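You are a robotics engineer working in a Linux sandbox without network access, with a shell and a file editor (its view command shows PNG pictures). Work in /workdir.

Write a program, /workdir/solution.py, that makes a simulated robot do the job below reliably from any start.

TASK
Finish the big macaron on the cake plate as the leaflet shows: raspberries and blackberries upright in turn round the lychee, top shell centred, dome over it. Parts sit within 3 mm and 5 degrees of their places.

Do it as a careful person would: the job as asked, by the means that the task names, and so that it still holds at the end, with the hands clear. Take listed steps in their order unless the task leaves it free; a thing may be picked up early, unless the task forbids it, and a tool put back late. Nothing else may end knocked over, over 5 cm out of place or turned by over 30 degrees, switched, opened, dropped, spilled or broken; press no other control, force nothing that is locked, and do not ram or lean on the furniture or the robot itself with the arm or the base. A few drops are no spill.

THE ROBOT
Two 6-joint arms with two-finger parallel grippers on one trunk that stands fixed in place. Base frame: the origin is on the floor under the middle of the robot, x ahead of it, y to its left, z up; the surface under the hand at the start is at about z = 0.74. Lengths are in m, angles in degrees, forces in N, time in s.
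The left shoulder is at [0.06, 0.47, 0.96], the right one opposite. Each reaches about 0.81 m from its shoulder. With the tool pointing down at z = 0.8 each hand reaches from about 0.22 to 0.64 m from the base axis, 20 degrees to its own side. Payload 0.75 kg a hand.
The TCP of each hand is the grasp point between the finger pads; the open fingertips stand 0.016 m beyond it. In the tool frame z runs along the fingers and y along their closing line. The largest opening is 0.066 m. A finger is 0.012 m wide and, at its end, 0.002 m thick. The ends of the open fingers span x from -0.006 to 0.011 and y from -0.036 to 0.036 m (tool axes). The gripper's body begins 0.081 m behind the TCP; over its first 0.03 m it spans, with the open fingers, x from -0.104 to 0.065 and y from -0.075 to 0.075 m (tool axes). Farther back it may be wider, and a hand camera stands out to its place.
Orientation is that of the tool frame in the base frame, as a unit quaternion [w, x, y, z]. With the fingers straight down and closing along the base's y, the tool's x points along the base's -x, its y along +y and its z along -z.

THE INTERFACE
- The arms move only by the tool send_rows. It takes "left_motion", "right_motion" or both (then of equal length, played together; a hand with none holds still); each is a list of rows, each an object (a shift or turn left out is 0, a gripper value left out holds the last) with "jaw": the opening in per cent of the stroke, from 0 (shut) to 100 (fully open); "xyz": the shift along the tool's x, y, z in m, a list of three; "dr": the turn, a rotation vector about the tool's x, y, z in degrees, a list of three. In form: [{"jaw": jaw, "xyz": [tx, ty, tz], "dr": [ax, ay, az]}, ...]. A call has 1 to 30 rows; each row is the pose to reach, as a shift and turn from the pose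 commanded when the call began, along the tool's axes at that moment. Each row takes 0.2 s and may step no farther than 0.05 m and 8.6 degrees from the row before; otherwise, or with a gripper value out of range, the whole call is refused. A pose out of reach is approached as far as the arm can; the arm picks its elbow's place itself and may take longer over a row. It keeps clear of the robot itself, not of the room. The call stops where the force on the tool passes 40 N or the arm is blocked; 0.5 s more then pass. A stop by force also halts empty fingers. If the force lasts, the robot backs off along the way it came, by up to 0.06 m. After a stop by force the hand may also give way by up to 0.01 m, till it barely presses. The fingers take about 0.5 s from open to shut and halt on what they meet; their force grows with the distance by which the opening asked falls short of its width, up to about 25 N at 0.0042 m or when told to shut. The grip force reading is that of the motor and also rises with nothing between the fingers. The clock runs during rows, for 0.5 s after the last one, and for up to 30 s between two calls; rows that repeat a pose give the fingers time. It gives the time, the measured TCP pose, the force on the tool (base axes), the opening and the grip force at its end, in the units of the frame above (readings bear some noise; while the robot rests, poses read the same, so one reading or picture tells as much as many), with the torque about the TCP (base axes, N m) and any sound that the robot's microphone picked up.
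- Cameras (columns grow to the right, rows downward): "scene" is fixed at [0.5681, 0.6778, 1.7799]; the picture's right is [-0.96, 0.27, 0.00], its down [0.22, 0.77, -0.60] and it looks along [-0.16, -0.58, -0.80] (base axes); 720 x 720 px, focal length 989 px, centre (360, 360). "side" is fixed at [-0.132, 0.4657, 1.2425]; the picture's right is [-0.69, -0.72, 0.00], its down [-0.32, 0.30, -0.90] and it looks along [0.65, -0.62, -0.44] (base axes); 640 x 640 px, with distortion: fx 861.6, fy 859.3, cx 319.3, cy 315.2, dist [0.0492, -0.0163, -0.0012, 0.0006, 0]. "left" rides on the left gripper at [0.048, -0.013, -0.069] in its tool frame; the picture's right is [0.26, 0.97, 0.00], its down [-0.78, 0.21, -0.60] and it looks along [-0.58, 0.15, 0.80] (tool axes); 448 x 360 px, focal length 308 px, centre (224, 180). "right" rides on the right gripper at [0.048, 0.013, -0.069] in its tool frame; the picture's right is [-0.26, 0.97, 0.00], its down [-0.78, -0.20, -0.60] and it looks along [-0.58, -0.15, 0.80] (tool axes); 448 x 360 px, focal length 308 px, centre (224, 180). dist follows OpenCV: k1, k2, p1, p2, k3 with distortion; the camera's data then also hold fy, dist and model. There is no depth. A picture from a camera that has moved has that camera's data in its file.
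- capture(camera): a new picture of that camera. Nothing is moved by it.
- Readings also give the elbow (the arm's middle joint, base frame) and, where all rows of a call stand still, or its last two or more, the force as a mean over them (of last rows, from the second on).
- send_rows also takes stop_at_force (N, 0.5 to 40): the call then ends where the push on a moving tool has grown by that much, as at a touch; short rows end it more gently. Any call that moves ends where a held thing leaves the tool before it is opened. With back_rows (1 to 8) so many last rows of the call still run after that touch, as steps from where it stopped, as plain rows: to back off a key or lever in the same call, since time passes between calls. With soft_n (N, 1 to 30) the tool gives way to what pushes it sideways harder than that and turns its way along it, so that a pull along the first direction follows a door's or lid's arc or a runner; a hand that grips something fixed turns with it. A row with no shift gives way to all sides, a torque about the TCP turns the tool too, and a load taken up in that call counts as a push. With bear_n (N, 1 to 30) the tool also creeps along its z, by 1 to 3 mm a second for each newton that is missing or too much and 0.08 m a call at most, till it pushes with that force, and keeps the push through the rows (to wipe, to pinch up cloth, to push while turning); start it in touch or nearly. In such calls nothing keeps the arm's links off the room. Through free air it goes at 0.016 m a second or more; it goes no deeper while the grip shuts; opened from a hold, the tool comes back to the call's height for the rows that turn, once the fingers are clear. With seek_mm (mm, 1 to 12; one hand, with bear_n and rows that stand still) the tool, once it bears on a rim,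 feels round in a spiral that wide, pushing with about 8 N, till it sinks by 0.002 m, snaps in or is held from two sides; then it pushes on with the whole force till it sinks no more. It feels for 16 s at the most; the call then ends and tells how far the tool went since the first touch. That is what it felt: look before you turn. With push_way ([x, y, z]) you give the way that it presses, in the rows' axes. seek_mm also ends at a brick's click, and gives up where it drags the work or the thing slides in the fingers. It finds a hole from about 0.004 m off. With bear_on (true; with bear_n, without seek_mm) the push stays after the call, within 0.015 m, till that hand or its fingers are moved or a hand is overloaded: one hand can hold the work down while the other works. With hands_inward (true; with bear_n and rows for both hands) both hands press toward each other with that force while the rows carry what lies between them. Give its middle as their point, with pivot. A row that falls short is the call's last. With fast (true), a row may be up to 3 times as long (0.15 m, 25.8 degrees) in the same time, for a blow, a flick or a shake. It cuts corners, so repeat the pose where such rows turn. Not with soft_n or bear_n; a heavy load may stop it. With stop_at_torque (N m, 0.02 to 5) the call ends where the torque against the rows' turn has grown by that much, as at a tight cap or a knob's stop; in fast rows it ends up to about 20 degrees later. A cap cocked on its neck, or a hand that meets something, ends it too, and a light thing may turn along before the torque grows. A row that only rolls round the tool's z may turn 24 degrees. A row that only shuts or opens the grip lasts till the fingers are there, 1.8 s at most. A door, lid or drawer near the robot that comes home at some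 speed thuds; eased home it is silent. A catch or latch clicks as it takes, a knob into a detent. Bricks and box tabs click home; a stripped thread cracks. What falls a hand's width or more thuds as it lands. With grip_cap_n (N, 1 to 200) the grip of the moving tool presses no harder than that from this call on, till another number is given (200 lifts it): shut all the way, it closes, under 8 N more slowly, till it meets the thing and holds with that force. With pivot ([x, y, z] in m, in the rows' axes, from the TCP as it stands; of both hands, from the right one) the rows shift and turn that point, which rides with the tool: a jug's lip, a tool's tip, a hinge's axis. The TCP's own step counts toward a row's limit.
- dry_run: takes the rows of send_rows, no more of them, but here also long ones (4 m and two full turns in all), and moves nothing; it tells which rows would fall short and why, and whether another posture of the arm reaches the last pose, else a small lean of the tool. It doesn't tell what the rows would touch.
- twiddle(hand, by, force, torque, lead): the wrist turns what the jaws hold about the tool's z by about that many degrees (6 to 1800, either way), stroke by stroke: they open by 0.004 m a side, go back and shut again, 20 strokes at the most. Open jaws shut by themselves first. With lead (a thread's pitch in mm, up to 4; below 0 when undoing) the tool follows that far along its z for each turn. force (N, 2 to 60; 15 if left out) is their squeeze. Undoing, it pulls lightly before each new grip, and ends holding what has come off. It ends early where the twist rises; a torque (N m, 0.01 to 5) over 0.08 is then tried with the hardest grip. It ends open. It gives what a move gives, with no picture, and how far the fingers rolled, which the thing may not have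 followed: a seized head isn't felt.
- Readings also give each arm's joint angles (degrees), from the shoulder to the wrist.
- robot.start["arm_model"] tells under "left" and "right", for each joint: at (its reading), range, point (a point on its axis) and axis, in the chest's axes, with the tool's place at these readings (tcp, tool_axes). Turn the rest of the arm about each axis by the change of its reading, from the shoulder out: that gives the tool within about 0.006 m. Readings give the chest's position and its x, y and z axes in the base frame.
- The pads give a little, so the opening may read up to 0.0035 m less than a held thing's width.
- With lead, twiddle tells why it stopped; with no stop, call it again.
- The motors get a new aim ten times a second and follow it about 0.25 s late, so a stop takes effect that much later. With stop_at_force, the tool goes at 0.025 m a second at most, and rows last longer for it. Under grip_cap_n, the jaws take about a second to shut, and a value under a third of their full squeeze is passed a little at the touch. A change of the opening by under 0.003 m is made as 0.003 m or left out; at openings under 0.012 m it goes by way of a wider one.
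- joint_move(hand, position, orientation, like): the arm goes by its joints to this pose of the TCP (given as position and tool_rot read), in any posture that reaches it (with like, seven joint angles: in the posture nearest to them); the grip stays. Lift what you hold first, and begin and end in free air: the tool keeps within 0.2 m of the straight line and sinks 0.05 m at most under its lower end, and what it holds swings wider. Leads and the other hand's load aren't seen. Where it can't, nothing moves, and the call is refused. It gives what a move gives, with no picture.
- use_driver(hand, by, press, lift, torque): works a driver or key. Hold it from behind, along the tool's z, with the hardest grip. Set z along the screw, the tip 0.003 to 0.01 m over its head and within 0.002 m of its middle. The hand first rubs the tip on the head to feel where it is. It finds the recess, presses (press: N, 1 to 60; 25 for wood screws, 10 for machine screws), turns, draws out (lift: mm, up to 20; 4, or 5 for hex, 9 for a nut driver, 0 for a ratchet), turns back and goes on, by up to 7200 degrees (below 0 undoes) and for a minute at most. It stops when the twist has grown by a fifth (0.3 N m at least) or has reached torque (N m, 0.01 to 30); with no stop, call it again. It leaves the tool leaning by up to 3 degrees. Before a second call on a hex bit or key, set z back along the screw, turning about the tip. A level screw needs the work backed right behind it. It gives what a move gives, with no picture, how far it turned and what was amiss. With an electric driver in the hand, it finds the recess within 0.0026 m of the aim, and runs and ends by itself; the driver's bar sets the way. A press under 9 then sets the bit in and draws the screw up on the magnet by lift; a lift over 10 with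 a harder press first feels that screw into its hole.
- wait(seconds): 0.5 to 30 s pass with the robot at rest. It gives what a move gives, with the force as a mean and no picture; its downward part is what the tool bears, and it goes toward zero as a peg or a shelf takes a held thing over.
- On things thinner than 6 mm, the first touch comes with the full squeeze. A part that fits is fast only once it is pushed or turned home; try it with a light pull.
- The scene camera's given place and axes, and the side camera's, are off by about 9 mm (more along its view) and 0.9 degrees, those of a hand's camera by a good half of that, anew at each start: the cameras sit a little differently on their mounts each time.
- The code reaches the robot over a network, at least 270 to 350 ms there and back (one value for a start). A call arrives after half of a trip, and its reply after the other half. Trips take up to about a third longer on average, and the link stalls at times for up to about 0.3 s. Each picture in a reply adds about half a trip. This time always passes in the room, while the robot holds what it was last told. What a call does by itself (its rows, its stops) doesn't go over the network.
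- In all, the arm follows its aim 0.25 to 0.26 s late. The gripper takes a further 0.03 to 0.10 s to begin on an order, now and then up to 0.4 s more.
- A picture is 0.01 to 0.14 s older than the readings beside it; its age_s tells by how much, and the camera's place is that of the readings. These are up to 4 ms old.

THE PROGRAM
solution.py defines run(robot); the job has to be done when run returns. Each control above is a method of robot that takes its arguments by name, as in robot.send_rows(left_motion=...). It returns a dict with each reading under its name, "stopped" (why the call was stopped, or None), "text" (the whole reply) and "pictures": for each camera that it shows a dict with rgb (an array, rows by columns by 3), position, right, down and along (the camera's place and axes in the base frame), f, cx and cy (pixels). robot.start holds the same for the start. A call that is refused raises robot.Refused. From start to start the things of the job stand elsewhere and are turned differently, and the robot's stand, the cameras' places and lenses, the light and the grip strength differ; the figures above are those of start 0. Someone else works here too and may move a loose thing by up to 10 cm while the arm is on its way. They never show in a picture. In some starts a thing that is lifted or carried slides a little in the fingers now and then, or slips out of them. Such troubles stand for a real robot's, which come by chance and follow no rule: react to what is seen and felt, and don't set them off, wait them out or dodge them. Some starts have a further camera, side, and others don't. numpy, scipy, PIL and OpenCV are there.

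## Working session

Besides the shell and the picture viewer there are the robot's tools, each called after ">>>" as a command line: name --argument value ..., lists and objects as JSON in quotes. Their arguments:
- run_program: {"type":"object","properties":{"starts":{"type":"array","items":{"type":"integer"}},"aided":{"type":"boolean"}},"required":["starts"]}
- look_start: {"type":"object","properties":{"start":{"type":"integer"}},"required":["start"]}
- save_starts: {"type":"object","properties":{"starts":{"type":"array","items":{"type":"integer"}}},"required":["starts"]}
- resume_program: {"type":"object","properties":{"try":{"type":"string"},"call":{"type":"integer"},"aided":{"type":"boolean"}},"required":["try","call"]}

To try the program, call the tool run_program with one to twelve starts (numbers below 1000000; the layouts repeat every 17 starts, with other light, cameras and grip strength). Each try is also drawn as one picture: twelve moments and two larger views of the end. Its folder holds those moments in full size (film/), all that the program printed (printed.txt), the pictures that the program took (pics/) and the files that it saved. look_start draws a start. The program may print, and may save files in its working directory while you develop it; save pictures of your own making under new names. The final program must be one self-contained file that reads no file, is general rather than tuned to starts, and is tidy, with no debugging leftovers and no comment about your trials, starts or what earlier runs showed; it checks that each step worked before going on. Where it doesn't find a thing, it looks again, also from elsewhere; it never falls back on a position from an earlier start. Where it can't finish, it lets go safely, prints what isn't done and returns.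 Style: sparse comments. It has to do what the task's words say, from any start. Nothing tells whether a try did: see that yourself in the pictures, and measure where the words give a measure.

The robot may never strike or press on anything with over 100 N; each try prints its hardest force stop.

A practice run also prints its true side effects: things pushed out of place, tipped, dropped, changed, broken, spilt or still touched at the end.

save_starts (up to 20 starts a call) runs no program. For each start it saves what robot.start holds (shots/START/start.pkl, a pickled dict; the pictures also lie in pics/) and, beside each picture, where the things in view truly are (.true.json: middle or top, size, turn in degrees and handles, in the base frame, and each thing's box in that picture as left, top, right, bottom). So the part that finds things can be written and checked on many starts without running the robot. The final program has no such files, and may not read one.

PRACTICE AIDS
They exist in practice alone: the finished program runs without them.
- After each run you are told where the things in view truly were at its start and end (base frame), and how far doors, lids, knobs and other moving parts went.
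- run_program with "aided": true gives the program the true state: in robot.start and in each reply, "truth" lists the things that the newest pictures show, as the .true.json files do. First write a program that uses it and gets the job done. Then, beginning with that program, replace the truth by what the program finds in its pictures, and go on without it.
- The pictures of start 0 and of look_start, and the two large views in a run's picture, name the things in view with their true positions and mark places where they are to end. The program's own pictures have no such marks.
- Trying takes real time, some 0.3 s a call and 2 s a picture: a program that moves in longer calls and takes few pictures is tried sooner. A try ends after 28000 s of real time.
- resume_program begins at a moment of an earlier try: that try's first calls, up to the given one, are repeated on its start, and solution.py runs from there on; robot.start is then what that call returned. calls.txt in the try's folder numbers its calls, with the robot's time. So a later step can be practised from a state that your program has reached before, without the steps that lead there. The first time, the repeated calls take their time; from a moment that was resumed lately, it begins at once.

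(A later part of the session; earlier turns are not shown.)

```bash
cd /workdir; cat src/d_arm.py src/f_plan.py
```

```text
CAMERA_P = np.array([47.8, -12.6, -69.0]) * MM
CAMERA_R = tidy([[0.256, -0.77575, -0.57678], [0.96667, 0.2054, 0.15275], [0.0, -0.59667, 0.8025]])
# Silhouette lines of a finger in the tool frame (mm): start, direction, sampled stretch, outward side.
FINGER_LINES = [((-1.6, 0.05, 16.7), (9.9, 0, 0), (0.15, 0.85, 10), 1),
                ((-1.6, 0.05, 16.7), (-0.356, 0.098, -1), (2, 45, 24), -1),
                ((8.27, 1.86, 16.7), (0.203, 0.437, -1), (2, 35, 24), 1)]
MOUNT_SPREAD = np.array([4, 3, 5, 0.35, 0.35, 0.35])
JOINT_SPREAD = np.array([0.6, 0.7, 0.7, 1.5, 0.8, 3.0])
# A part in the hand: its centre and axes in the tool frame.
Load = namedtuple("Load", "kind centre R")


class Trouble(Exception):
    """A step did not work out."""


def patch(a, b, c, d, step):
    """Points over the four-sided face a-b-d-c, given in mm."""
    a, b, c, d = (np.array(corner, float) for corner in (a, b, c, d))
    u = np.linspace(0, 1, int(max(norm(b - a), norm(d - c)) / step) + 2)[:, None, None]
    v = np.linspace(0, 1, int(max(norm(c - a), norm(d - b)) / step) + 2)[:, None]
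    return ((a + (b - a) * u) * (1 - v) + (c + (d - c) * u) * v).reshape(-1, 3) * MM


FINGER = np.vstack([patch((-2, 0, 16.7), (8.5, 0, 16.7), (-9, 1, -3), (12.5, 1, -3), 4),
                    patch((-2, 2, 16.7), (8.5, 2, 16.7), (-9, 10, -3), (12.5, 10.5, -3), 4),
                    patch((-9, 10, -3), (12.5, 10.5, -3), (-27, 34, -60), (25, 34, -60), 16),
                    patch((-9, 1, -3), (12.5, 1, -3), (-27, 6, -60), (25, 6, -60), 22),
                    patch((25, 8, -60), (25, 30, -60), (66, 12, -78), (66, 30, -78), 16)])
BODY = np.vstack([patch((-25, -76, -76), (25, -76, -76), (-25, 76, -76), (25, 76, -76), 20),
                  patch((42, -20, -63), (42, 20, -63), (62, -20, -74), (62, 20, -74), 16),
                  patch((-40, -24, -84), (-40, 24, -84), (-104, -24, -98), (-104, 24, -98), 20),
                  patch((-128, -24, -120), (-128, 24, -120), (-118, -24, -150), (-118, 24, -150), 25)])


def hand_points(width):
    finger = FINGER + [0, width / 2, 0]
    return np.vstack([finger, finger * [1, -1, 1], BODY])


class Arm:
    """One arm with its camera. Poses and joint angles are the true ones, as far as they are calibrated."""

    def __init__(self, robot, side):
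        self.robot, self.side = robot, side
        self.chain = Chain(robot.start, side)
        self.mirror = np.array([1, 1 if side == "left" else -1, 1])
        self.joint_error, self.mount, self.finger_mount, self.lift = np.zeros(6), np.zeros(6), np.zeros(6), 0.0
        self.drag = np.zeros((2, 6))
        self.sightings, self.landmarks = [], []
        self.wood = (0.0, None)
        self.load, self.parked = None, False
        self.read(robot.start)
        self.aim = self.motors + self.lag(self.q, 0)

    def read(self, reply):
        w, x, y, z = reply[self.side + "_tool_rot"]
        q = rad(reply[self.side + "_joint angles"])[JOINTS]
        p, R, J = self.chain.jacobian(q)
        error = np.r_[reply[self.side + "_position"] - p, turn_of(Rotation.from_quat([x, y, z, w]).as_matrix() @ R.T)]
        weight = np.repeat([0.05 * MM, rad(0.07)], 3) ** -2.0
        self.motors = q + np.linalg.solve(J.T * weight @ J + np.eye(6) / rad(0.15) ** 2, J.T * weight @ error)
        self.width = reply[self.side + "_grip_width"]

    @property
    def q(self):
        return self.motors + self.joint_error

    def pose(self, q=None):
        p, R = self.chain.pose(self.q if q is None else q)
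        return p + UP * self.lift, R

    def where(self, point):
        p, R = self.pose()
        return p + R @ point

    def joints_for(self, p, R, exact=True):
        """Joint angles for a tool pose, or None where the arm can't take it with room to spare."""
        p = p - UP * self.lift
        q = self.chain.seed(p, R)
        if q is not None and exact:
            q = self.chain.solve(p, R, q)
        if q is None:
            return None
        motors, limits, spare = q - self.joint_error, self.chain.limits, 0.0 if exact else 1.0
        ok = (np.all(motors > limits[:, 0] + rad(6 + 2 * spare)) and np.all(motors < limits[:, 1] - rad(0.6 + 1.2 * spare))
              and motors[4] > rad(10 + 3 * spare) and abs(motors[3]) < rad(100))
        return q if ok else None

    def outline(self, q, width):
        """Points on the hand and under the forearm."""
        p, R, points, _ = self.chain.frames(q)
        forearm = np.linspace(points[4], points[2], 8) - UP * 0.045
        return np.vstack([hand_points(width) @ R.T + p, forearm]) + UP * self.lift

    def raised(self, q, z):
        """The posture q with the tool lifted to the height z, and drawn in where the reach demands it."""
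        p, R = self.pose(q)
        inward = at(self.chain.shoulder - p, 0)
        options = (self.joints_for(at(p + inward * share, z), R) for share in np.arange(0, 0.4, 0.03))
        return next((option for option in options if option is not None), q) if z > p[2] else q

    def hold(self, thing):
        p, R = self.pose()
        self.load = Load(thing.kind, R.T @ (thing.centre() - p), R.T @ thing.R)

    def carried(self, q=None):
        """The part in the hand, in the base frame."""
        p, R = self.pose(q)
        return Thing(self.load.kind, p + R @ self.load.centre - UP * self.load.kind.middle, R @ self.load.R)

    def lag(self, q, way):
        """How far the command has to lead each joint that moves this way (-1, 0 or 1)."""
        p, R, points, _ = self.chain.frames(q)
        out = at(points[4] - points[1], 0)
        out /= norm(out)
        load = (0.5 * points[2] + points[4] + 0.65 * (p - 0.12 * R[:, 2]) - 2.15 * points[1]) @ out
        sag = rad([-0.05, 0.26 - 1.66 * load, -0.4, 0.0, 0.02, -0.07])
        friction = rad([0.13, 0.26 + 0.6 * load, 0.4, 0.09, 0.21, 0.13])
        return sag + way * friction + (self.drag[0] * (1 - way) + self.drag[1] * (1 + way)) / 2

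    def call(self, name, **arguments):
        try:
            reply = getattr(self.robot, name)(**arguments)
        except self.robot.Refused as refusal:
            raise Trouble(f"{name} was refused: {refusal}") from None
        self.read(reply)
        if reply["stopped"] or "short by" in reply["text"]:
            self.aim = self.motors
            raise Trouble(f"the {self.side} arm stopped: {reply['stopped'] or 'out of reach'}")

    def send(self, aims, width=None, **options):
        for first in range(0, len(aims), 30):
            p0, R0 = self.chain.pose(self.aim)
            rows = [{"xyz": (R0.T @ (p - p0)).tolist(), "dr": np.degrees(turn_of(R0.T @ R)).tolist()}
                    for p, R in map(self.chain.pose, aims[first:first + 30])]
            if width is not None:
                rows[0]["jaw"] = float(np.clip(100 * width / STROKE, 0, 100))
            self.call("send_rows", **{self.side + "_motion": rows}, **options)
            self.aim = aims[first:first + 30][-1]

    def swing(self, q):
        """Goes to a posture in free air by the robot's own joint move, which also sets the commanded pose."""
        aim = q + self.lag(q, 0) - self.joint_error
        p, R = self.chain.pose(aim)
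        x, y, z, w = Rotation.from_matrix(R).as_quat().tolist()
        self.call("joint_move", hand=self.side, position=p.tolist(), orientation=[w, x, y, z],
                  like=np.degrees(np.insert(aim, 2, 0)).tolist())
        self.aim = aim

    def follow(self, goals, pace=1.0, width=None, joints=True):
        """Runs through joint goals, easing in and out, with the joints' sag and friction made up for."""
        start = self.q
        path = [start]
        for goal in goals:
            (p0, R0), (p1, R1), origin = self.pose(path[-1]), self.pose(goal), path[-1]
            size = max(norm(p1 - p0) / 0.024, norm(turn_of(R1 @ R0.T)) / rad(4.4), np.abs(goal - origin).max() / rad(6))
            shares = np.linspace(0, 1, int(np.ceil(size / pace + 1e-6)) + 1)[1:]
            path += [origin + (goal - origin) * u * u * (3 - 2 * u) for u in shares]
        way, aims = np.zeros(6), []
        for before, after in zip(path, path[1:]):
            moving = (np.abs(after - before) > rad(0.02)) & joints
            previous, way = way, np.where(moving, np.sign(after - before), way)
            if (way != previous)[:3].any():
                aims.append(before + self.lag(before, way))
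            aims.append(after + self.lag(after, way))
        rest = path[-1] + self.lag(path[-1], 0)
        self.send([aim - self.joint_error for aim in aims + [aims[-1], aims[-1], rest]], width)
        short = np.clip(path[-1] - self.q, -rad(0.6), rad(0.6))
        self.drag += 0.25 * short * np.array([way < 0, way > 0])

    def solve(self, p, R):
        q = self.joints_for(p, R)
        if q is None:
            raise Trouble(f"the {self.side} arm can't reach {np.round(p, 3)}")
        return q

    def line(self, point, R, start, end):
        """Postures that take a point of the tool along a straight line."""
        return [self.solve(p - R @ point, R) for p in np.linspace(start, end, int(norm(end - start) / 0.035) + 2)]

    def bring(self, point, target, R, across, height):
        """Brings a point of the tool to a target close by; the wrist alone takes up the last bit."""
        for attempt in range(9):
            miss = target - self.where(point)
            askew = norm(turn_of(self.pose()[1] @ R.T))
            slack = 1 + 0.1 * attempt
            if norm(miss[:2]) < across * slack and abs(miss[2]) < height * slack and askew < rad(2.5):
                return
            J = self.chain.jacobian(self.q)[2]
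            wrist = (J[:3] + np.cross(J[3:].T, self.pose()[1] @ point).T)[:, 3:5]
            trim = np.linalg.solve(wrist[:2].T @ wrist[:2] + 0.02 ** 2 * np.eye(2), wrist[:2].T @ miss[:2])
            left = miss - wrist @ trim
            if askew + norm(trim) < rad(2.3) and abs(left[2]) < height * slack and norm(left[:2]) < across / 2:
                self.follow([self.q + np.r_[0, 0, 0, trim, 0]], joints=np.arange(6) > 2)
            else:
                self.follow([self.solve(target - R @ point, R)], 0.4)
        raise Trouble(f"the {self.side} hand doesn't get to its place")

    def set_jaws(self, width, force=None):
        options = {} if force is None else {"grip_cap_n": force}
        self.send([self.aim] * 2, width, **options)

    def camera_on_tool(self, mount):
        flip = np.diag(self.mirror)
        return (CAMERA_P * self.mirror + mount[:3] * MM,
                flip @ CAMERA_R @ np.diag(self.mirror[[1, 0, 2]]) @ turn(rad(mount[3:])))

    def place_camera(self, view):
        """Gives a view of this arm its camera pose as now calibrated, and hides the robot in it."""
        (p, R), (offset, axes) = self.pose(view.motors + self.joint_error), self.camera_on_tool(self.mount)
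        view.p, view.R = p + R @ offset, R @ axes
        view.hidden = np.zeros_like(view.hidden)
        view.hide_trunk()
        corners = np.array([np.add(start, np.multiply(way, t)) for start, way, _, _ in FINGER_LINES[1:] for t in (0, 66)])
        for side in (-1, 1):
            view.hide((corners * MM + [0, view.width / 2, 0]) * [1, side, 1] @ R.T + p)
        return view

    def look(self):
        picture = self.robot.capture(camera=self.side)["pictures"][self.side]
        self.wood = max(self.wood, wood_colour(picture["rgb"]), key=lambda wood: wood[0] + (wood[1] is not None))
        view = View(picture, self.wood[1])
        view.arm, view.motors, view.width = self, self.motors, self.width
        return self.place_camera(view)

    def calibrate_mount(self, views):
        """Finds where the camera sits on the hand from the fingers' silhouettes."""
        def pixels(view, points, mount):
            offset, axes = self.camera_on_tool(mount)
            return view.pixels((points - offset) @ axes)

        lines = []
        for view in map(copy.copy, views):
            view.hidden = np.zeros_like(view.hidden)
            for side in (-1, 1):
                for start, way, stretch, outward in FINGER_LINES:
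                    points = (np.add(start, np.outer(np.linspace(*stretch), way)) * MM + [0, view.width / 2, 0])
                    lines.append((view, points * [1, side, 1], np.multiply(way, [MM, side * MM, MM]), side * outward))
        mount = self.finger_mount
        for span in (30, 20, 12, 6, 3, 2):
            marks = []
            for view, points, way, outward in lines:
                uv = pixels(view, points, mount)
                along = pixels(view, points + 0.05 * way, mount) - uv
                normals = along[:, ::-1] * [outward, -outward] / norm(along, axis=1)[:, None]
                edges, found, _ = view.edges("finger", uv, normals, span, 0.12)
                marks.append((view, points[found], edges[found], normals[found]))

            def misses(x):
                return np.concatenate([((pixels(view, points, x) - edges) * normals).sum(1)
                                       for view, points, edges, normals in marks] + [0.5 * x / MOUNT_SPREAD])

            result = least_squares(misses, mount, loss="cauchy", f_scale=max(0.4, span / 5), max_nfev=10)
            mount = result.x
        self.finger_mount = self.mount = mount
        return np.sum(np.abs(result.fun) < 0.7) > 55 * len(views)

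    def note(self, view, kind, point, z, depth_share):
        """Keeps the sighting of a fixed point of known height z for the calibration."""
        local, spot = (point - view.p) @ view.R, view.slide(point, z)
        known = [k for k, (other, place) in enumerate(self.landmarks) if other is kind and gap(place, spot) < 0.02]
        if not known:
            self.landmarks.append((kind, spot))
        landmark = known[0] if known else len(self.landmarks) - 1
        sight = np.outer(local, local) / (local @ local)
        across = 0.25 * MM + 0.001 * norm(local)
        weight = (np.eye(3) - sight) / across + sight / (across + depth_share * norm(local))
        self.sightings.append((landmark, tuple(view.motors), local, weight, z))

    def calibrate_joints(self):
        """Fits the joints' zero errors so that every landmark stays put and at its height."""
        index, postures, local, weight, z = map(np.array, zip(*self.sightings))
        postures, posture = np.unique(postures, axis=0, return_inverse=True)

        def adopt(x):
            self.joint_error, self.lift = rad(x[:6]), x[6] * MM
            self.mount = self.finger_mount + x[7:]

        def misses(x):
            adopt(x)
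            offset, axes = self.camera_on_tool(self.mount)
            p, R = (np.array(part)[posture] for part in zip(*[self.pose(q + self.joint_error) for q in postures]))
            points = p + np.einsum("nij,nj->ni", R, offset + local @ axes.T) - np.outer(z, UP)
            W = weight @ (R @ axes).transpose(0, 2, 1)
            info = (W.transpose(0, 2, 1) @ W)[:, :2]
            A, b = np.zeros((index.max() + 1, 2, 2)), np.zeros((index.max() + 1, 2, 1))
            np.add.at(A, index, info[..., :2])
            np.add.at(b, index, info @ points[..., None])
            places = np.linalg.solve(A, b)[..., 0]
            self.landmarks = [(kind, place) for (kind, _), place in zip(self.landmarks, places)]
            points[:, :2] -= places[index]
            return np.r_[(W @ points[..., None]).ravel(), x / np.r_[JOINT_SPREAD, 1.5, 0.3, 0.3, 0.4, 0.15, 0.15, 0.15]]

        x = np.r_[np.degrees(self.joint_error), self.lift / MM, self.mount - self.finger_mount]
        misses(least_squares(misses, x, loss="soft_l1", f_scale=1.5, max_nfev=25).x)



HOVER = 0.028
# How much wider than a part the jaws may stand to take it, and what that costs.
APPROACHES = ((0.018, 0), (0.012, 1.5), (0.007, 4))
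TILTS = (0, 6, 12, 17, 22, 26, 30, 34, 38, 42, 46, 50)
RIGHTING_TILTS = sorted(range(-46, 57, 6), key=abs)
LEANING, LYING = 10, 40

# A place to put a part: a seat on the plate, or a resting place on the way.
Goal = namedtuple("Goal", "p seat cost", defaults=(None, 0.0))
# How the tool stands over a part, and how much wider than the part the jaws are.
Stance = namedtuple("Stance", "cost yaw tilt spare", defaults=(0, 0, 0))
# One pick and one put by one arm.
Leg = namedtuple("Leg", "cost arm thing pick goal put", defaults=(None,) * 5)


def watch_offset(R, hover):
    """From where a part is looked at: above it and drawn back along the fingers."""
    return UP * hover - at(R[:, 2], 0) * min(hover, HOVER) * 1.2


def cheapest(options):
    return min(options, key=lambda option: option.cost)


class Planner:
    """Chooses arm, tilt and yaw for moving a part, given the map as it is now."""

    def __init__(self, table, arms):
        self.table, self.arms, self.known = table, arms, {}

    def stance_at(self, arm, thing, p, yaw, tilt, picking):
        """What it costs to take or leave the thing at p with the tool standing so."""
        grip, R = thing.kind.grip, facing(yaw, tilt)
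        hover = HOVER if picking else grip.hover
        tool = p + UP * self.table.headroom(thing.kind, p) - R @ grip.base(tilt)
        postures = []
        for offset in (UP * 0, UP * hover / 2, UP * hover, watch_offset(R, hover)):
            postures.append(arm.joints_for(tool + offset, R, exact=False))
            if postures[-1] is None:
                return Stance(np.inf)
        there, target = copy.copy(self.table), Thing(thing.kind, p)
        there.loose = [other for other in there.loose if other is not thing] + [target]
        wrist, elbow = min(q[4] for q in postures), postures[0][2]
        cost = 2 * ramp(wrist, rad(35), rad(10)) ** 2 + (1.5 if picking else 3) * ramp(elbow, rad(65), rad(25)) ** 2
        for spare, extra in APPROACHES if picking else ((grip.release, 0),):
            room = min(there.room(arm.outline(q, grip.width + spare), target) for q in postures)
            if room >= 0:
                return Stance(cost + extra + 2 * ramp(room, 0.004, 0) ** 2, yaw, tilt, spare)
        return Stance(np.inf)

    def stance(self, arm, thing, p, tilt, picking, axis=UP):
        """The cheapest stance at this tilt; the jaws close across the part's axis."""
        key = (arm.side, id(thing), tuple(p), tilt, picking, tuple(axis))
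            yaws = bearing(p - arm.chain.shoulder) + np.arange(-150, 151, 6)
            skews = np.abs([facing(yaw)[:, 1] @ axis for yaw in yaws])
            costs = ((yaws - yaws.mean()) / 70) ** 2 * (1 + abs(tilt) / 20) + (skews / 0.12) ** 2
            best = Stance(np.inf)
            for cost, yaw in sorted(zip(costs[skews < 0.4], yaws[skews < 0.4])):
                if cost >= best.cost:
                    break
                option = self.stance_at(arm, thing, p, yaw, tilt, picking)
                best = cheapest([best, option._replace(cost=option.cost + cost)])
            self.known[key] = best

    def leg(self, thing, source, goals, limit=np.inf):
        """The cheapest way to take the thing, standing or leaning like source, and set it upright at a goal."""
        leaning = source.lean() > LEANING
        axis, best = source.R[:, 2] if leaning else UP, Leg(limit)
        goals = [goal for goal in goals if all(other is thing or gap(other.p, goal.p) > other.kind.radius
                                               + thing.kind.radius for other in self.table.loose)]
        for tilt, arm in itertools.product(RIGHTING_TILTS if leaning else TILTS, self.arms):
            if (tilt / 17) ** 2 >= best.cost:
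                break
            pick = self.stance(arm, thing, source.p, tilt, True, axis)
            for put_tilt, goal in itertools.product(RIGHTING_TILTS if leaning else [tilt], goals):
                left = angle(facing(0, put_tilt) @ facing(pick.yaw, tilt).T @ axis, UP)
                cost = pick.cost + (max(abs(tilt), abs(put_tilt)) / 17) ** 2 + (left / 6) ** 2 + goal.cost
                if cost < best.cost and left < (27 if goal.seat is None else 12):
                    put = self.stance(arm, thing, goal.p, put_tilt, False)
                    best = cheapest([best, Leg(cost + put.cost, arm, thing, pick, goal, put)])
        return best if best.arm else Leg(np.inf)

    def resting_places(self, thing):
        """Free places where a part can wait, the nearest first: in the dish if it fits, else on the table."""
        table, kind, goals = self.table, thing.kind, []
        if kind in FRUIT and table.dish:
            spots = itertools.product(np.linspace(-0.054, 0.054, 5), repeat=2)
            goals += [Goal(at(table.dish.p + table.dish.R @ [x, y, 0], DISH_FLOOR), cost=2.5) for x, y in spots]
        spots = [np.array([x, y, TABLE]) for x in np.arange(0.26, 0.6, 0.04) for y in np.arange(-0.38, 0.15, 0.04)]
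        goals += [Goal(spot, cost=12.0) for spot in spots if table.bare(spot, kind.radius + 0.025)]
        others = [other for other in table.things() if other is not thing]
        return sorted((goal for goal in goals if gap(goal.p, thing.p) > 0.04
                       and all(gap(goal.p, other.p) > other.kind.radius + kind.radius + 0.016 for other in others)),
                      key=lambda goal: gap(goal.p, thing.p))

    def next_leg(self, things, goals):
        """The first leg of the cheapest way to get one of the things to one of the goals."""
        for thing in things:
            if thing.lean() > LYING:
                return self.righting_leg(thing)
        best = Leg(np.inf)
        for thing in things:
            best = cheapest([best, self.leg(thing, thing, goals, best.cost)])
        total = best.cost
        for thing in things:
            def stretch(place):
                return sum(max(0.55, min(max(gap(arm.chain.shoulder, p) for p in (place.p, end)) for arm in self.arms))
                           for end in (thing.p, goals[0].p))

            places = sorted(self.resting_places(thing), key=stretch) if total > 2.5 else []
            for cost in sorted({place.cost for place in places}):
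                for place in [place for place in places if place.cost == cost][:3]:
                    first = self.leg(thing, thing, [place], total)
                    second = self.leg(thing, Thing(thing.kind, place.p), goals, total - first.cost) if first.arm else first
                    if first.cost + second.cost < total:
                        best, total = first, first.cost + second.cost
        return best

    def righting_leg(self, berry):
        """Stands a lying berry up, or else lays it down where and as one of the hands can do that."""
        places = sorted(self.resting_places(berry),
                        key=lambda place: min(abs(gap(place.p, arm.chain.shoulder) - 0.47) for arm in self.arms))
        places = [place for cost in {place.cost for place in places} for place in [p for p in places if p.cost == cost][:6]]
        best = self.leg(berry, berry, ([] if self.table.on_plate(berry.p) else [Goal(berry.p)]) + places)
        for place, arm, way in itertools.product(places if best.arm is None else [], self.arms, (0, 180)):
            head = bearing(place.p - arm.chain.shoulder) + way
            laid = Thing(berry.kind, place.p, turn(UP * rad(head)) @ turn([0, rad(115), 0]))
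            second = self.leg(berry, laid, [Goal(place.p)], best.cost)
            for carrier, tilt in itertools.product(self.arms if second.arm else [], TILTS):
                pick = self.stance(carrier, berry, berry.p, tilt, True, berry.R[:, 2])
                put = self.stance_at(carrier, berry, place.p, pick.yaw + head - bearing(berry.R[:, 2]), tilt, False)
                cost = pick.cost + put.cost + (tilt / 17) ** 2 + second.cost
                best = cheapest([best, Leg(cost, carrier, berry, pick, place, put)])
        return best

    def way_back(self, leg):
        """A leg that sets the part in the hand down again: where it was taken, or else beside the plate."""
        for place in self.resting_places(leg.thing) if self.table.on_plate(leg.thing.p) else []:
            put = self.stance(leg.arm, leg.thing, place.p, leg.put.tilt, False)
            if put.cost < 8:
                return leg._replace(goal=place, put=put)
        return leg._replace(goal=Goal(leg.thing.p), put=leg.pick)

    def clearance(self, arm, q, width):
        """The room that the hand and its load have in a posture."""
        points = arm.outline(q, width)
        if arm.load:
            load = arm.carried(q)
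            points = np.vstack([points, load.kind.hull @ load.R.T + load.base()])
        return self.table.room(points)

    def route(self, arm, goal, width):
        """Joint waypoints to the goal posture, no higher than it takes to keep clear of everything."""
        ends = [(arm.pose(q)[0], self.clearance(arm, q, width)) for q in (arm.q, goal)]
        best = (-0.004, None)
        for rise in (0, 0.015, 0.03, 0.05, 0.07, 0.1, 0.13, 0.17, 0.22):
            z = min(p[2] for p, _ in ends) + rise
            path, slack = [arm.q, arm.raised(arm.q, z), arm.raised(goal, z), goal], np.inf
            for a, b in zip(path, path[1:]):
                for q in np.linspace(a, b, int(np.abs(b - a).max() / rad(2)) + 2):
                    wanted = min(0.012, *(near + 0.15 * norm(arm.pose(q)[0] - p) for p, near in ends))
                    slack = min(slack, self.clearance(arm, q, width) - wanted)
            if slack > best[0]:
                best = (slack, [b for a, b in zip(path, path[1:]) if np.abs(b - a).max() > 1e-6])
            if slack > -0.001:
                break
        if best[1] is None:
            raise Trouble(f"no clear way for the {arm.side} arm")
        return best[1]

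    def viewpoint(self, target, options):
        """The first of the options (arm, aside, tilt, distance) that aims a camera at the target from free air."""
        for arm, aside, tilt, distance in options:
            offset, axes = arm.camera_on_tool(arm.mount)
            R = facing(bearing(target - arm.chain.shoulder) + aside, tilt)
            q = arm.joints_for(target - R @ (offset + axes[:, 2] * distance), R)
            if q is not None and self.clearance(arm, q, STROKE) > 0.025:
                return arm, q
        return None, None

    def lookout(self, leg, view):
        """A posture near the goal from which much of the plate shows past the wide part in the hand."""
        arm, kind, best = leg.arm, leg.thing.kind, (-np.inf, None)
        for tilt, back, aside, rise in itertools.product({leg.put.tilt, 0}, (0, 0.04, 0.08), (0, -0.05, 0.05), (0, 0.03)):
            R, shift = facing(leg.put.yaw, tilt), turn(UP * rad(leg.put.yaw)) @ [-back, aside, rise]
            q = arm.joints_for(leg.goal.p + UP * (kind.middle + kind.grip.hover) + shift - R @ arm.load.centre, R)
            if q is not None and self.clearance(arm, q, arm.width) > 0.012:
                trial = copy.copy(view)
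                trial.motors = q - arm.joint_error
                trial = arm.place_camera(trial).without([arm.carried(q)] + self.table.parts())
                merit = trial.shows(self.table.plate.points()).mean() - 1.5 * norm(shift) - abs(tilt - leg.put.tilt) / 300
                best = max(best, (merit, q), key=lambda option: option[0])
        return best[1]
```

```bash
cd /workdir; cat src/g_job.py
```

```text
SURVEY_BEARINGS = {"left": (28, 45, 62), "right": (62, 45, 26, 5)}
# The sweeps of a search: shift of the bearings, reach, height and tilt of the hands.
SWEEPS = ((0, 0.3, 1.0, -3), (8, 0.3, 0.98, -24), (-6, 0.36, 0.97, 6))
# How far from its seat (mm) and from upright (degrees) a part may be seen before it is placed again.
PLAY = {RASPBERRY: (4.0, 8), BLACKBERRY: (4.0, 8), LYCHEE: (2.8, 5), SHELL: (2.0, 3.5), DOME: (2.2, 5)}
MOST_MOVES, MOST_TROUBLES = 50, 10


class Job:
    """Builds the macaron part by part, and maps the table afresh whenever a step goes wrong."""

    def __init__(self, robot):
        self.arms = [Arm(robot, side) for side in ("left", "right")]
        self.table = Table()
        self.courses, self.leg = [], None
        self.placings = [0] * len(SEATS)

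    def planner(self):
        return Planner(self.table, self.arms)

    def nearest(self, p):
        return sorted(self.arms, key=lambda arm: gap(arm.chain.shoulder, p))

    def station(self, arm, inward, reach=0.3, z=1.0, tilt=-3):
        yaw = -inward * arm.mirror[1]
        return arm.solve(at(arm.chain.shoulder + turn(UP * rad(yaw))[:, 0] * reach, z), facing(yaw, tilt))

    def go(self, arm, goal, width=None):
        path = self.planner().route(arm, goal, max(arm.width, width or 0))
        if path:
            arm.follow(path, width=width)

    def park(self, arm):
        if not arm.parked:
            self.go(arm, self.station(arm, 5, 0.27, tilt=0))
            arm.parked = True

    def travel(self, arm, goal, width=None):
        """Moves an arm through free air, after the other one has made way."""
        for other in self.arms:
            if other is not arm:
                self.park(other)
        arm.parked = False
        self.go(arm, goal, width)

    def sweep(self, shift, reach, z, tilt):
        """Pictures of the whole table from both hands."""
        views = []
        for arm in self.arms:
            for inward in SURVEY_BEARINGS[arm.side]:
                self.travel(arm, self.station(arm, inward + shift, reach, z, tilt), STROKE)
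                views.append(arm.look())
        return views

    def look_from(self, target, options):
        arm, q = self.planner().viewpoint(target, options)
        if arm is None:
            return []
        self.travel(arm, q, STROKE)
        return [arm.look()]

    def look_at(self, arm, thing, aside=0, tilt=0, distance=0.22):
        """A picture of a thing, as nearly from that side as the arm's reach allows."""
        return self.look_from(thing.p + UP * 0.02, [
            (arm, aside * share, tilt + more, distance + farther)
            for farther, more, share in itertools.product((0, 0.04, 0.08, 0.14), (0, 8, 16, 24), (1, 0.5))])

    def look_down(self, aside):
        """A picture of the plate, as nearly from straight above as a hand can get."""
        plate, riders = self.table.plate, self.table.riders()
        covered = any(part.kind is DOME for part in riders)
        target, distance = plate.p + UP * (0.06 if covered else 0.035), 0.24 if covered else 0.17
        turns = (0, 50, -50) if covered else (0, 50, -50, 100, -100, 140, -140)
        return self.look_from(target, [
            (arm, aside + more, tilt, distance + farther) for tilt, farther, more, arm
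            in itertools.product((-22, -13, 0, 12, 24), (0, 0.04), turns, self.nearest(plate.p))])

    def read(self, views):
        self.table.read([view.arm.place_camera(view) for view in views])
        dbg('map', [(t.kind.name[:4], (t.p * 1e3).round().astype(int).tolist()) for t in self.table.things() + [self.table.dish] if t])

    def note_landmarks(self, view):
        for kind in BERRIES:
            for match in view.find(kind, self.table.dish.p, 0.13, DISH_FLOOR, rise=0.01):
                if match.merit() > 0.6 and match.seen > 0.9:
                    view.arm.note(view, kind, match.p + UP * kind.middle, DISH_FLOOR + kind.middle, 0.025)
        for rough in view.find(PLATE, self.table.plate.p, 0.12, TABLE, rise=0.01, most=2)[:1]:
            scratch = Table()
            scratch.plate = Thing(PLATE, rough.p, rough.R)
            match = scratch.fit_plate(view, search=True, rise=0.003, lean=3)
            dbg('  plate', match.p, match.seen, match.support, np.degrees(turn_of(match.R)))
            if match.seen > 0.7 and match.support > 0.7:
                for point in ring(8) * 0.06 + UP * 0.025:
                    view.arm.note(view, PLATE, match.p + match.R @ point, TABLE + 0.025, 0.015)

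    def calibrate(self, arm):
        """Looks at the dish and the plate from several sides to find the errors of the arm's readings."""
        near, far = sorted((self.table.dish, self.table.plate), key=lambda thing: gap(thing.p, arm.chain.shoulder))
        views = []
        for thing, aside, tilt, distance in ((near, 0, 5, 0.3), (near, 35, 0, 0.24), (near, -35, 0, 0.24),
                                             (near, 0, 22, 0.22), (near, 0, 0, 0.19), (far, 0, 10, 0.25)):
            for view in self.look_at(arm, thing, aside, tilt, distance):
                views.append(view)
                self.note_landmarks(view)
                if arm.sightings:
                    arm.calibrate_joints()
                    dbg('cal', arm.side, len(arm.sightings), len(arm.landmarks), np.degrees(arm.joint_error), arm.lift * 1e3)
        if len({sighting[1] for sighting in arm.sightings}) < 3:
            raise Trouble(f"the {arm.side} camera saw too little to be calibrated")
        return views

    def align_arms(self, views):
        """Sets the two shoulder joints' zeros so that both hands see the plate and the dish in one place."""
        views = [view.arm.place_camera(view) for view in views]
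        rows, misses = list(np.eye(2) * 0.002 / rad(0.6)), [0, 0]
        for kind in (PLATE, DISH):
            seen = [self.table.candidates([view for view in views if view.arm is arm], kind) for arm in self.arms]
            if all(seen) and gap(seen[0][0].p, seen[1][0].p) < 0.028:
                p = seen[0][0].p
                levers = [np.cross(arm.chain.axes[0], p - arm.chain.shoulder)[:2] for arm in self.arms]
                rows += list(np.c_[levers[0], -levers[1]])
                misses += list((seen[1][0].p - p)[:2])
        for arm, change in zip(self.arms, np.linalg.lstsq(np.array(rows), np.array(misses), rcond=None)[0]):
            arm.joint_error[0] += change
        dbg('align', np.array(misses) * 1e3, [np.degrees(arm.joint_error[0]) for arm in self.arms])

    def prepare(self):
        """Finds the things, calibrates both arms on them and lays down the order of the work."""
        table = self.table
        for arm in self.arms[::-1]:
            arm.swing(self.station(arm, 5, 0.27, tilt=0))
            arm.parked = True
        views = self.sweep(*SWEEPS[0])
        for arm in self.arms:
            own = [view for view in views if view.arm is arm]
            for inward in (30, 45, 15):
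                self.travel(arm, self.station(arm, inward, tilt=-20), 0.036)
                if arm.calibrate_mount(own[-2:] + [arm.look()]):
                    break
            else:
                raise Trouble(f"the {arm.side} camera doesn't see its fingers")
        self.read(views)
        for sweep in SWEEPS[1:]:
            if not (table.plate and table.dish):
                views += self.sweep(*sweep)
                self.read(views)
        if not (table.plate and table.dish):
            raise Trouble("the cake plate or the fruit dish can't be found")
        for arm in self.arms[::-1]:
            views += self.calibrate(arm)
        self.align_arms(views)
        self.read(views)
        self.review()
        outward = bearing(table.plate.p - self.nearest(table.plate.p)[0].chain.shoulder)
        first = int(abs(wrap(bearing(table.plate.R[:, 0]) - outward, 90)) > 22.5)
        self.courses = [(RASPBERRY, range(first, 8, 2)), (BLACKBERRY, range(1 - first, 8, 2)),
                        (LYCHEE, [CENTRE]), (SHELL, [TOP]), (DOME, [COVER])]

    def review(self):
        """Maps the table afresh, and looks again from elsewhere while a part is missing."""
        table, views = self.table, []
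        for sweep, aside in zip(SWEEPS, (0, 35, -35)):
            views += self.sweep(*sweep)
            self.read(views)
            if any(part.kind in FRUIT for part in table.loose) or table.lacking():
                views += self.look_at(self.nearest(table.dish.p)[0], table.dish, aside, -8)
                self.read(views)
            if self.inspect() and not table.lacking():
                return
        raise Trouble("not found: " + (", ".join(kind.name for kind in table.lacking()) or PLATE.name))

    def sits(self, view, k):
        """Whether the view shows the part of seat k upright and in its place."""
        part = self.table.seated[k]
        seen = self.table.sight(view, part, 0.008)
        if seen is None:
            return False
        part.p, part.R = seen.p, seen.R if part.kind in BERRIES else part.R
        offset, lean = PLAY[part.kind]
        offset = max(offset, min(3.0, offset + 0.3 * (self.placings[k] - 1)))
        dbg('  sits', k, part.kind.name, gap(part.p, self.table.seat(k)) * 1e3, seen.lean())
        return gap(part.p, self.table.seat(k)) < offset * MM and seen.lean() < lean

    def inspect(self):
        """Checks the plate from above; parts that don't sit right count as loose again. False if it isn't seen."""
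        table = self.table
        widest = max([LYCHEE.radius] + [part.kind.radius for part in table.riders()])
        doubtful = [k for k, part in table.seated.items() if widest in (LYCHEE.radius, part.kind.radius)]
        views = []
        for aside in (0, 30, -30):
            for view in self.look_down(aside):
                if table.track_plate(view, search=True):
                    views.append(view)
                    doubtful = [k for k in doubtful if not self.sits(view, k)]
            if views and not doubtful:
                break
        if not views:
            return False
        for k in doubtful:
            table.loose.append(table.seated.pop(k))
            dbg('TROUBLE unseated', k)
        for part in [part for part in table.loose if table.on_plate(part.p)]:
            part.p = at(part.p, table.floor(part.kind, part.p))
            seen = next(filter(None, (table.sight(view, part, 0.008) for view in views[::-1])), None)
            if seen:
                part.p, part.R = seen.p, seen.R
            else:
                table.loose.remove(part)
        for view in views[::-1]:
            table.find_strays(view)
        dbg('TRUTH', truth_report())
        return True

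    def locate(self, view, thing, half=0.0):
        """Puts a part's place on the map right from a close view; False if it isn't seen there."""
        if self.table.on_plate(thing.p):
            self.table.track_plate(view, drift=0.003)
        seen = self.table.sight(view, thing, half)
        if seen:
            thing.p, thing.R = seen.p, seen.R
        return seen is not None

    def grasp(self, leg, R, base):
        """Closes the jaws on the part; the view of it in the fingers if it is held well, else they open again."""
        arm, thing, grip = leg.arm, leg.thing, leg.thing.kind.grip
        if not self.locate(arm.look(), thing):
            raise Trouble(f"the {thing.kind.name} isn't between the fingers")
        rise = self.table.headroom(thing.kind, thing.p)
        arm.bring(base, thing.p + UP * (rise + 0.3 * MM if rise else -0.3 * MM), R, 1.0 * MM, 1.2 * MM)
        arm.set_jaws(0, grip.force)
        view = arm.look()
        if not self.locate(view, thing):
            across = arm.pose()[1][:, 1]
            thing.p = thing.p + across * (across @ (arm.where(base) - thing.p))
        miss = arm.where(base) - thing.p - UP * rise
        dbg(' closed', arm.width, miss * 1e3, thing.lean())
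        if abs(arm.width - grip.width) < 0.005 and norm(miss) < 0.2 * grip.width:
            return view
        arm.set_jaws(grip.width + leg.pick.spare)
        return None

    def pick(self, leg):
        """Takes the part and lifts it; None if it turns out to lean otherwise than was planned for."""
        arm, thing, kind, table = leg.arm, leg.thing, leg.thing.kind, self.table
        R, base = facing(leg.pick.yaw, leg.pick.tilt), kind.grip.base(leg.pick.tilt)
        axis = thing.R[:, 2] if thing.lean() > LEANING else UP
        self.travel(arm, arm.solve(thing.p + watch_offset(R, HOVER) - R @ base, R), kind.grip.width + leg.pick.spare)
        if not self.locate(arm.look(), thing, 0.015):
            raise Trouble(f"the {kind.name} isn't where it was")
        if angle(thing.R[:, 2], axis) > LEANING + 2:
            return None
        low = thing.p + UP * (table.headroom(kind, thing.p) + 0.002)
        arm.follow(arm.line(base, R, thing.p + UP * HOVER, low), 0.6)
        view = self.grasp(leg, R, base) or self.grasp(leg, R, base)
        if view is None:
            raise Trouble(f"the {kind.name} wasn't caught")
        arm.hold(thing)
        table.loose.remove(thing)
        rise = kind.grip.hover if kind is DOME and table.on_plate(thing.p) else HOVER
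        arm.follow(arm.line(arm.load.centre, R, thing.centre(), thing.centre() + UP * rise)[1:], 0.6)
        return view

    def check_load(self, arm, view, clear):
        """Measures the part in the fingers; against a cluttered ground only whether it has slid down in them."""
        held = arm.carried()
        kind = held.kind
        if arm.width < kind.grip.width - 0.006:
            raise Trouble(f"the {kind.name} has slipped out")
        sideways = 0.0006 if clear else 0.0002
        match = max((view.fit(kind.outlines, held.base() - UP * slide, held.R, 0.002, 0.003, drift=sideways)
                     for slide in (0, 0.003, 0.006)), key=lambda match: match.merit() - 15 * norm(match.p - held.base()))
        dbg(' in hand', (match.p - held.base()) * 1e3, match.seen, match.support, arm.width)
        if match.good(0.3) and (clear or match.p[2] < held.base()[2] - 1.5 * MM):
            arm.hold(match.thing(kind))

    def aim(self, leg, first):
        """Looks at the load and at its goal, and tells where that is."""
        arm, goal = leg.arm, leg.goal
        view = arm.look()
        self.check_load(arm, view, first and leg.thing.kind is not LYCHEE)
        if goal.seat is not None:
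            tracked = self.table.track_plate(view, arm.carried(), drift=0.02 if first else 0.001)
            if tracked is False or first and not tracked:
                raise Trouble("the plate isn't where it was")
            return self.table.seat(goal.seat)
        view = view.without([arm.carried()])
        if first and any(gap(match.p, goal.p) < 0.022 for kind in FRUIT for match in view.find(kind, goal.p, 0.03, goal.p[2])):
            raise Trouble("the resting place is taken")
        return goal.p

    def put(self, leg, view=None):
        """Sets the part in the hand down at its goal, and draws the hand back to where it sees it."""
        arm, goal, kind, table = leg.arm, leg.goal, leg.thing.kind, self.table
        R, grip = facing(leg.put.yaw, leg.put.tilt), kind.grip

        def foot():
            return arm.load.centre - R.T @ UP * kind.middle

        q = self.planner().lookout(leg, view) if goal.seat == TOP else None
        self.travel(arm, arm.solve(goal.p + watch_offset(R, grip.hover) - R @ foot(), R) if q is None else q)
        target = self.aim(leg, True)
        way = arm.line(foot(), R, target + UP * grip.hover, target + UP * 0.009)
        arm.follow((way[:1] if q is None else self.planner().route(arm, way[0], arm.width)) + way[1:], 0.6)
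        target = self.aim(leg, False)
        held = Thing(kind, target, R @ arm.load.R)
        tips = (hand_points(arm.width) - foot()) @ R[2]
        drop = max(grip.drop + max(0, target[2] - held.points()[:, 2].min()), table.lowest(target) - tips.min())
        arm.bring(foot(), target + UP * drop, R, 0.7 * MM, 1.3 * MM)
        point = foot()
        thing = Thing(kind, at(arm.where(point), target[2]), held.R if kind in BERRIES else np.eye(3))
        dbg(' down', (arm.where(point) - target) * 1e3, drop * 1e3, RELEASE(arm, point, target))
        arm.set_jaws(arm.width + grip.release)
        arm.load = None
        if goal.seat is None:
            table.loose.append(thing)
        else:
            table.seated[goal.seat] = thing
            self.placings[goal.seat] += 1
        arm.follow(arm.line(point, R, target + UP * drop, target + UP * HOVER)[1:]
                   + [arm.solve(target + watch_offset(R, HOVER) - R @ point, R)], 0.6)
        return thing

    def choose(self, kind, seats):
        """The next leg towards filling the seats; what lies in the way on the plate is set aside first."""
        table, planner = self.table, self.planner()
        leg = planner.next_leg([part for part in table.loose if part.kind is kind], [Goal(table.seat(k), k) for k in seats])
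        for part in sorted(table.loose, key=lambda part: -part.kind.height):
            if leg.arm is None and table.on_plate(part.p):
                leg = (planner.righting_leg(part) if part.lean() > LYING
                       else planner.leg(part, part, planner.resting_places(part)[:20]))
        if leg.arm is None:
            raise Trouble(f"no {kind.name} can be brought to the plate")
        dbg('plan', leg.cost, leg.arm.side, leg.thing.kind.name, leg.thing.p, round(leg.thing.lean()), 'pick', np.round(leg.pick, 3), 'put', np.round(leg.put, 3), 'seat', leg.goal.seat, leg.goal.p)
        return leg

    def serve(self, kind, seats):
        """Moves one part towards the free seats and checks how it has come to rest."""
        table = self.table
        self.leg = leg = self.choose(kind, [k for k in seats if k not in table.seated])
        view = self.pick(leg)
        if view is None:
            return
        part = self.put(leg, view)
        if leg.goal.seat is None:
            if not self.locate(leg.arm.look(), part, 0.015):
                raise Trouble(f"the {part.kind.name} isn't where it was put")
            return
        if any(k not in table.seated for k in seats):
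            view = leg.arm.look()
            if table.track_plate(view) and self.sits(view, leg.goal.seat):
                return
        if not self.inspect() or table.lacking():
            raise Trouble(f"the {kind.name} isn't to be seen on the plate")

    def withdraw(self):
        """Lifts the hands clear after a failed step, and sets down what they still hold."""
        for arm in self.arms:
            if arm.parked:
                continue
            if arm.load is None and arm.width < BERRY_GRIP.width + 0.003:
                arm.set_jaws(BERRY_GRIP.width + BERRY_GRIP.release)
            z = arm.pose()[0][2]
            top = 0.96 if arm.load and arm.load.kind is DOME else 0.87
            arm.follow([arm.raised(arm.q, height) for height in np.arange(z, max(top, z + 0.02), 0.03) + 0.03], 0.6)
            arm.swing(arm.q)
            if arm.load and arm.width < arm.load.kind.grip.width - 0.006:
                arm.load = None
            if arm.load:
                self.put(self.planner().way_back(self.leg))

    def let_go(self, arm):
        """The last resort: lowers the part in the hand onto whatever is under it."""
        if arm.load is None:
            return
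        for _ in range(20):
            (p, R), room = arm.pose(), self.planner().clearance(arm, arm.q, arm.width)
            if room < MM:
                break
            arm.follow([arm.solve(p - UP * min(0.03, room + MM), R)], 0.5)
        arm.set_jaws(arm.width + arm.load.kind.grip.release)
        arm.load = None
        arm.follow([arm.raised(arm.q, arm.pose()[0][2] + 0.04)], 0.6)

    def undone(self):
        return [(kind, seats) for kind, seats in self.courses if any(k not in self.table.seated for k in seats)]

    def work(self):
        troubles, upset = [], False
        for _ in range(MOST_MOVES):
            try:
                if upset:
                    self.withdraw()
                if not self.courses:
                    self.prepare()
                elif upset:
                    self.review()
                upset = False
                if not self.undone():
                    break
                self.serve(*self.undone()[0])
            except Trouble as trouble:
                dbg('TROUBLE', trouble)
                troubles.append(str(trouble))
                upset = True
                if len(troubles) >= MOST_TROUBLES or troubles[-3:] == [str(trouble)] * 3:
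                    break
        self.finish(troubles[-1] if upset else None)

    def finish(self, trouble):
        """Leaves the hands empty and clear, and tells what isn't done."""
        steps = [self.withdraw] if trouble else []
        steps += [functools.partial(self.let_go, arm) for arm in self.arms]
        for step in steps + [functools.partial(self.park, arm) for arm in self.arms]:
            try:
                step()
            except Trouble as more:
                print(f"While clearing the hands: {more}.")
        left = [kind.name for kind, _ in self.undone()] if self.courses else ["everything"]
        if left or trouble:
            print(f"Not done: {', '.join(left) or 'the last check'}" + (f" ({trouble})." if trouble else "."))
        else:
            print("The macaron is finished and under its dome.")


def run(robot):
    Job(robot).work()
```

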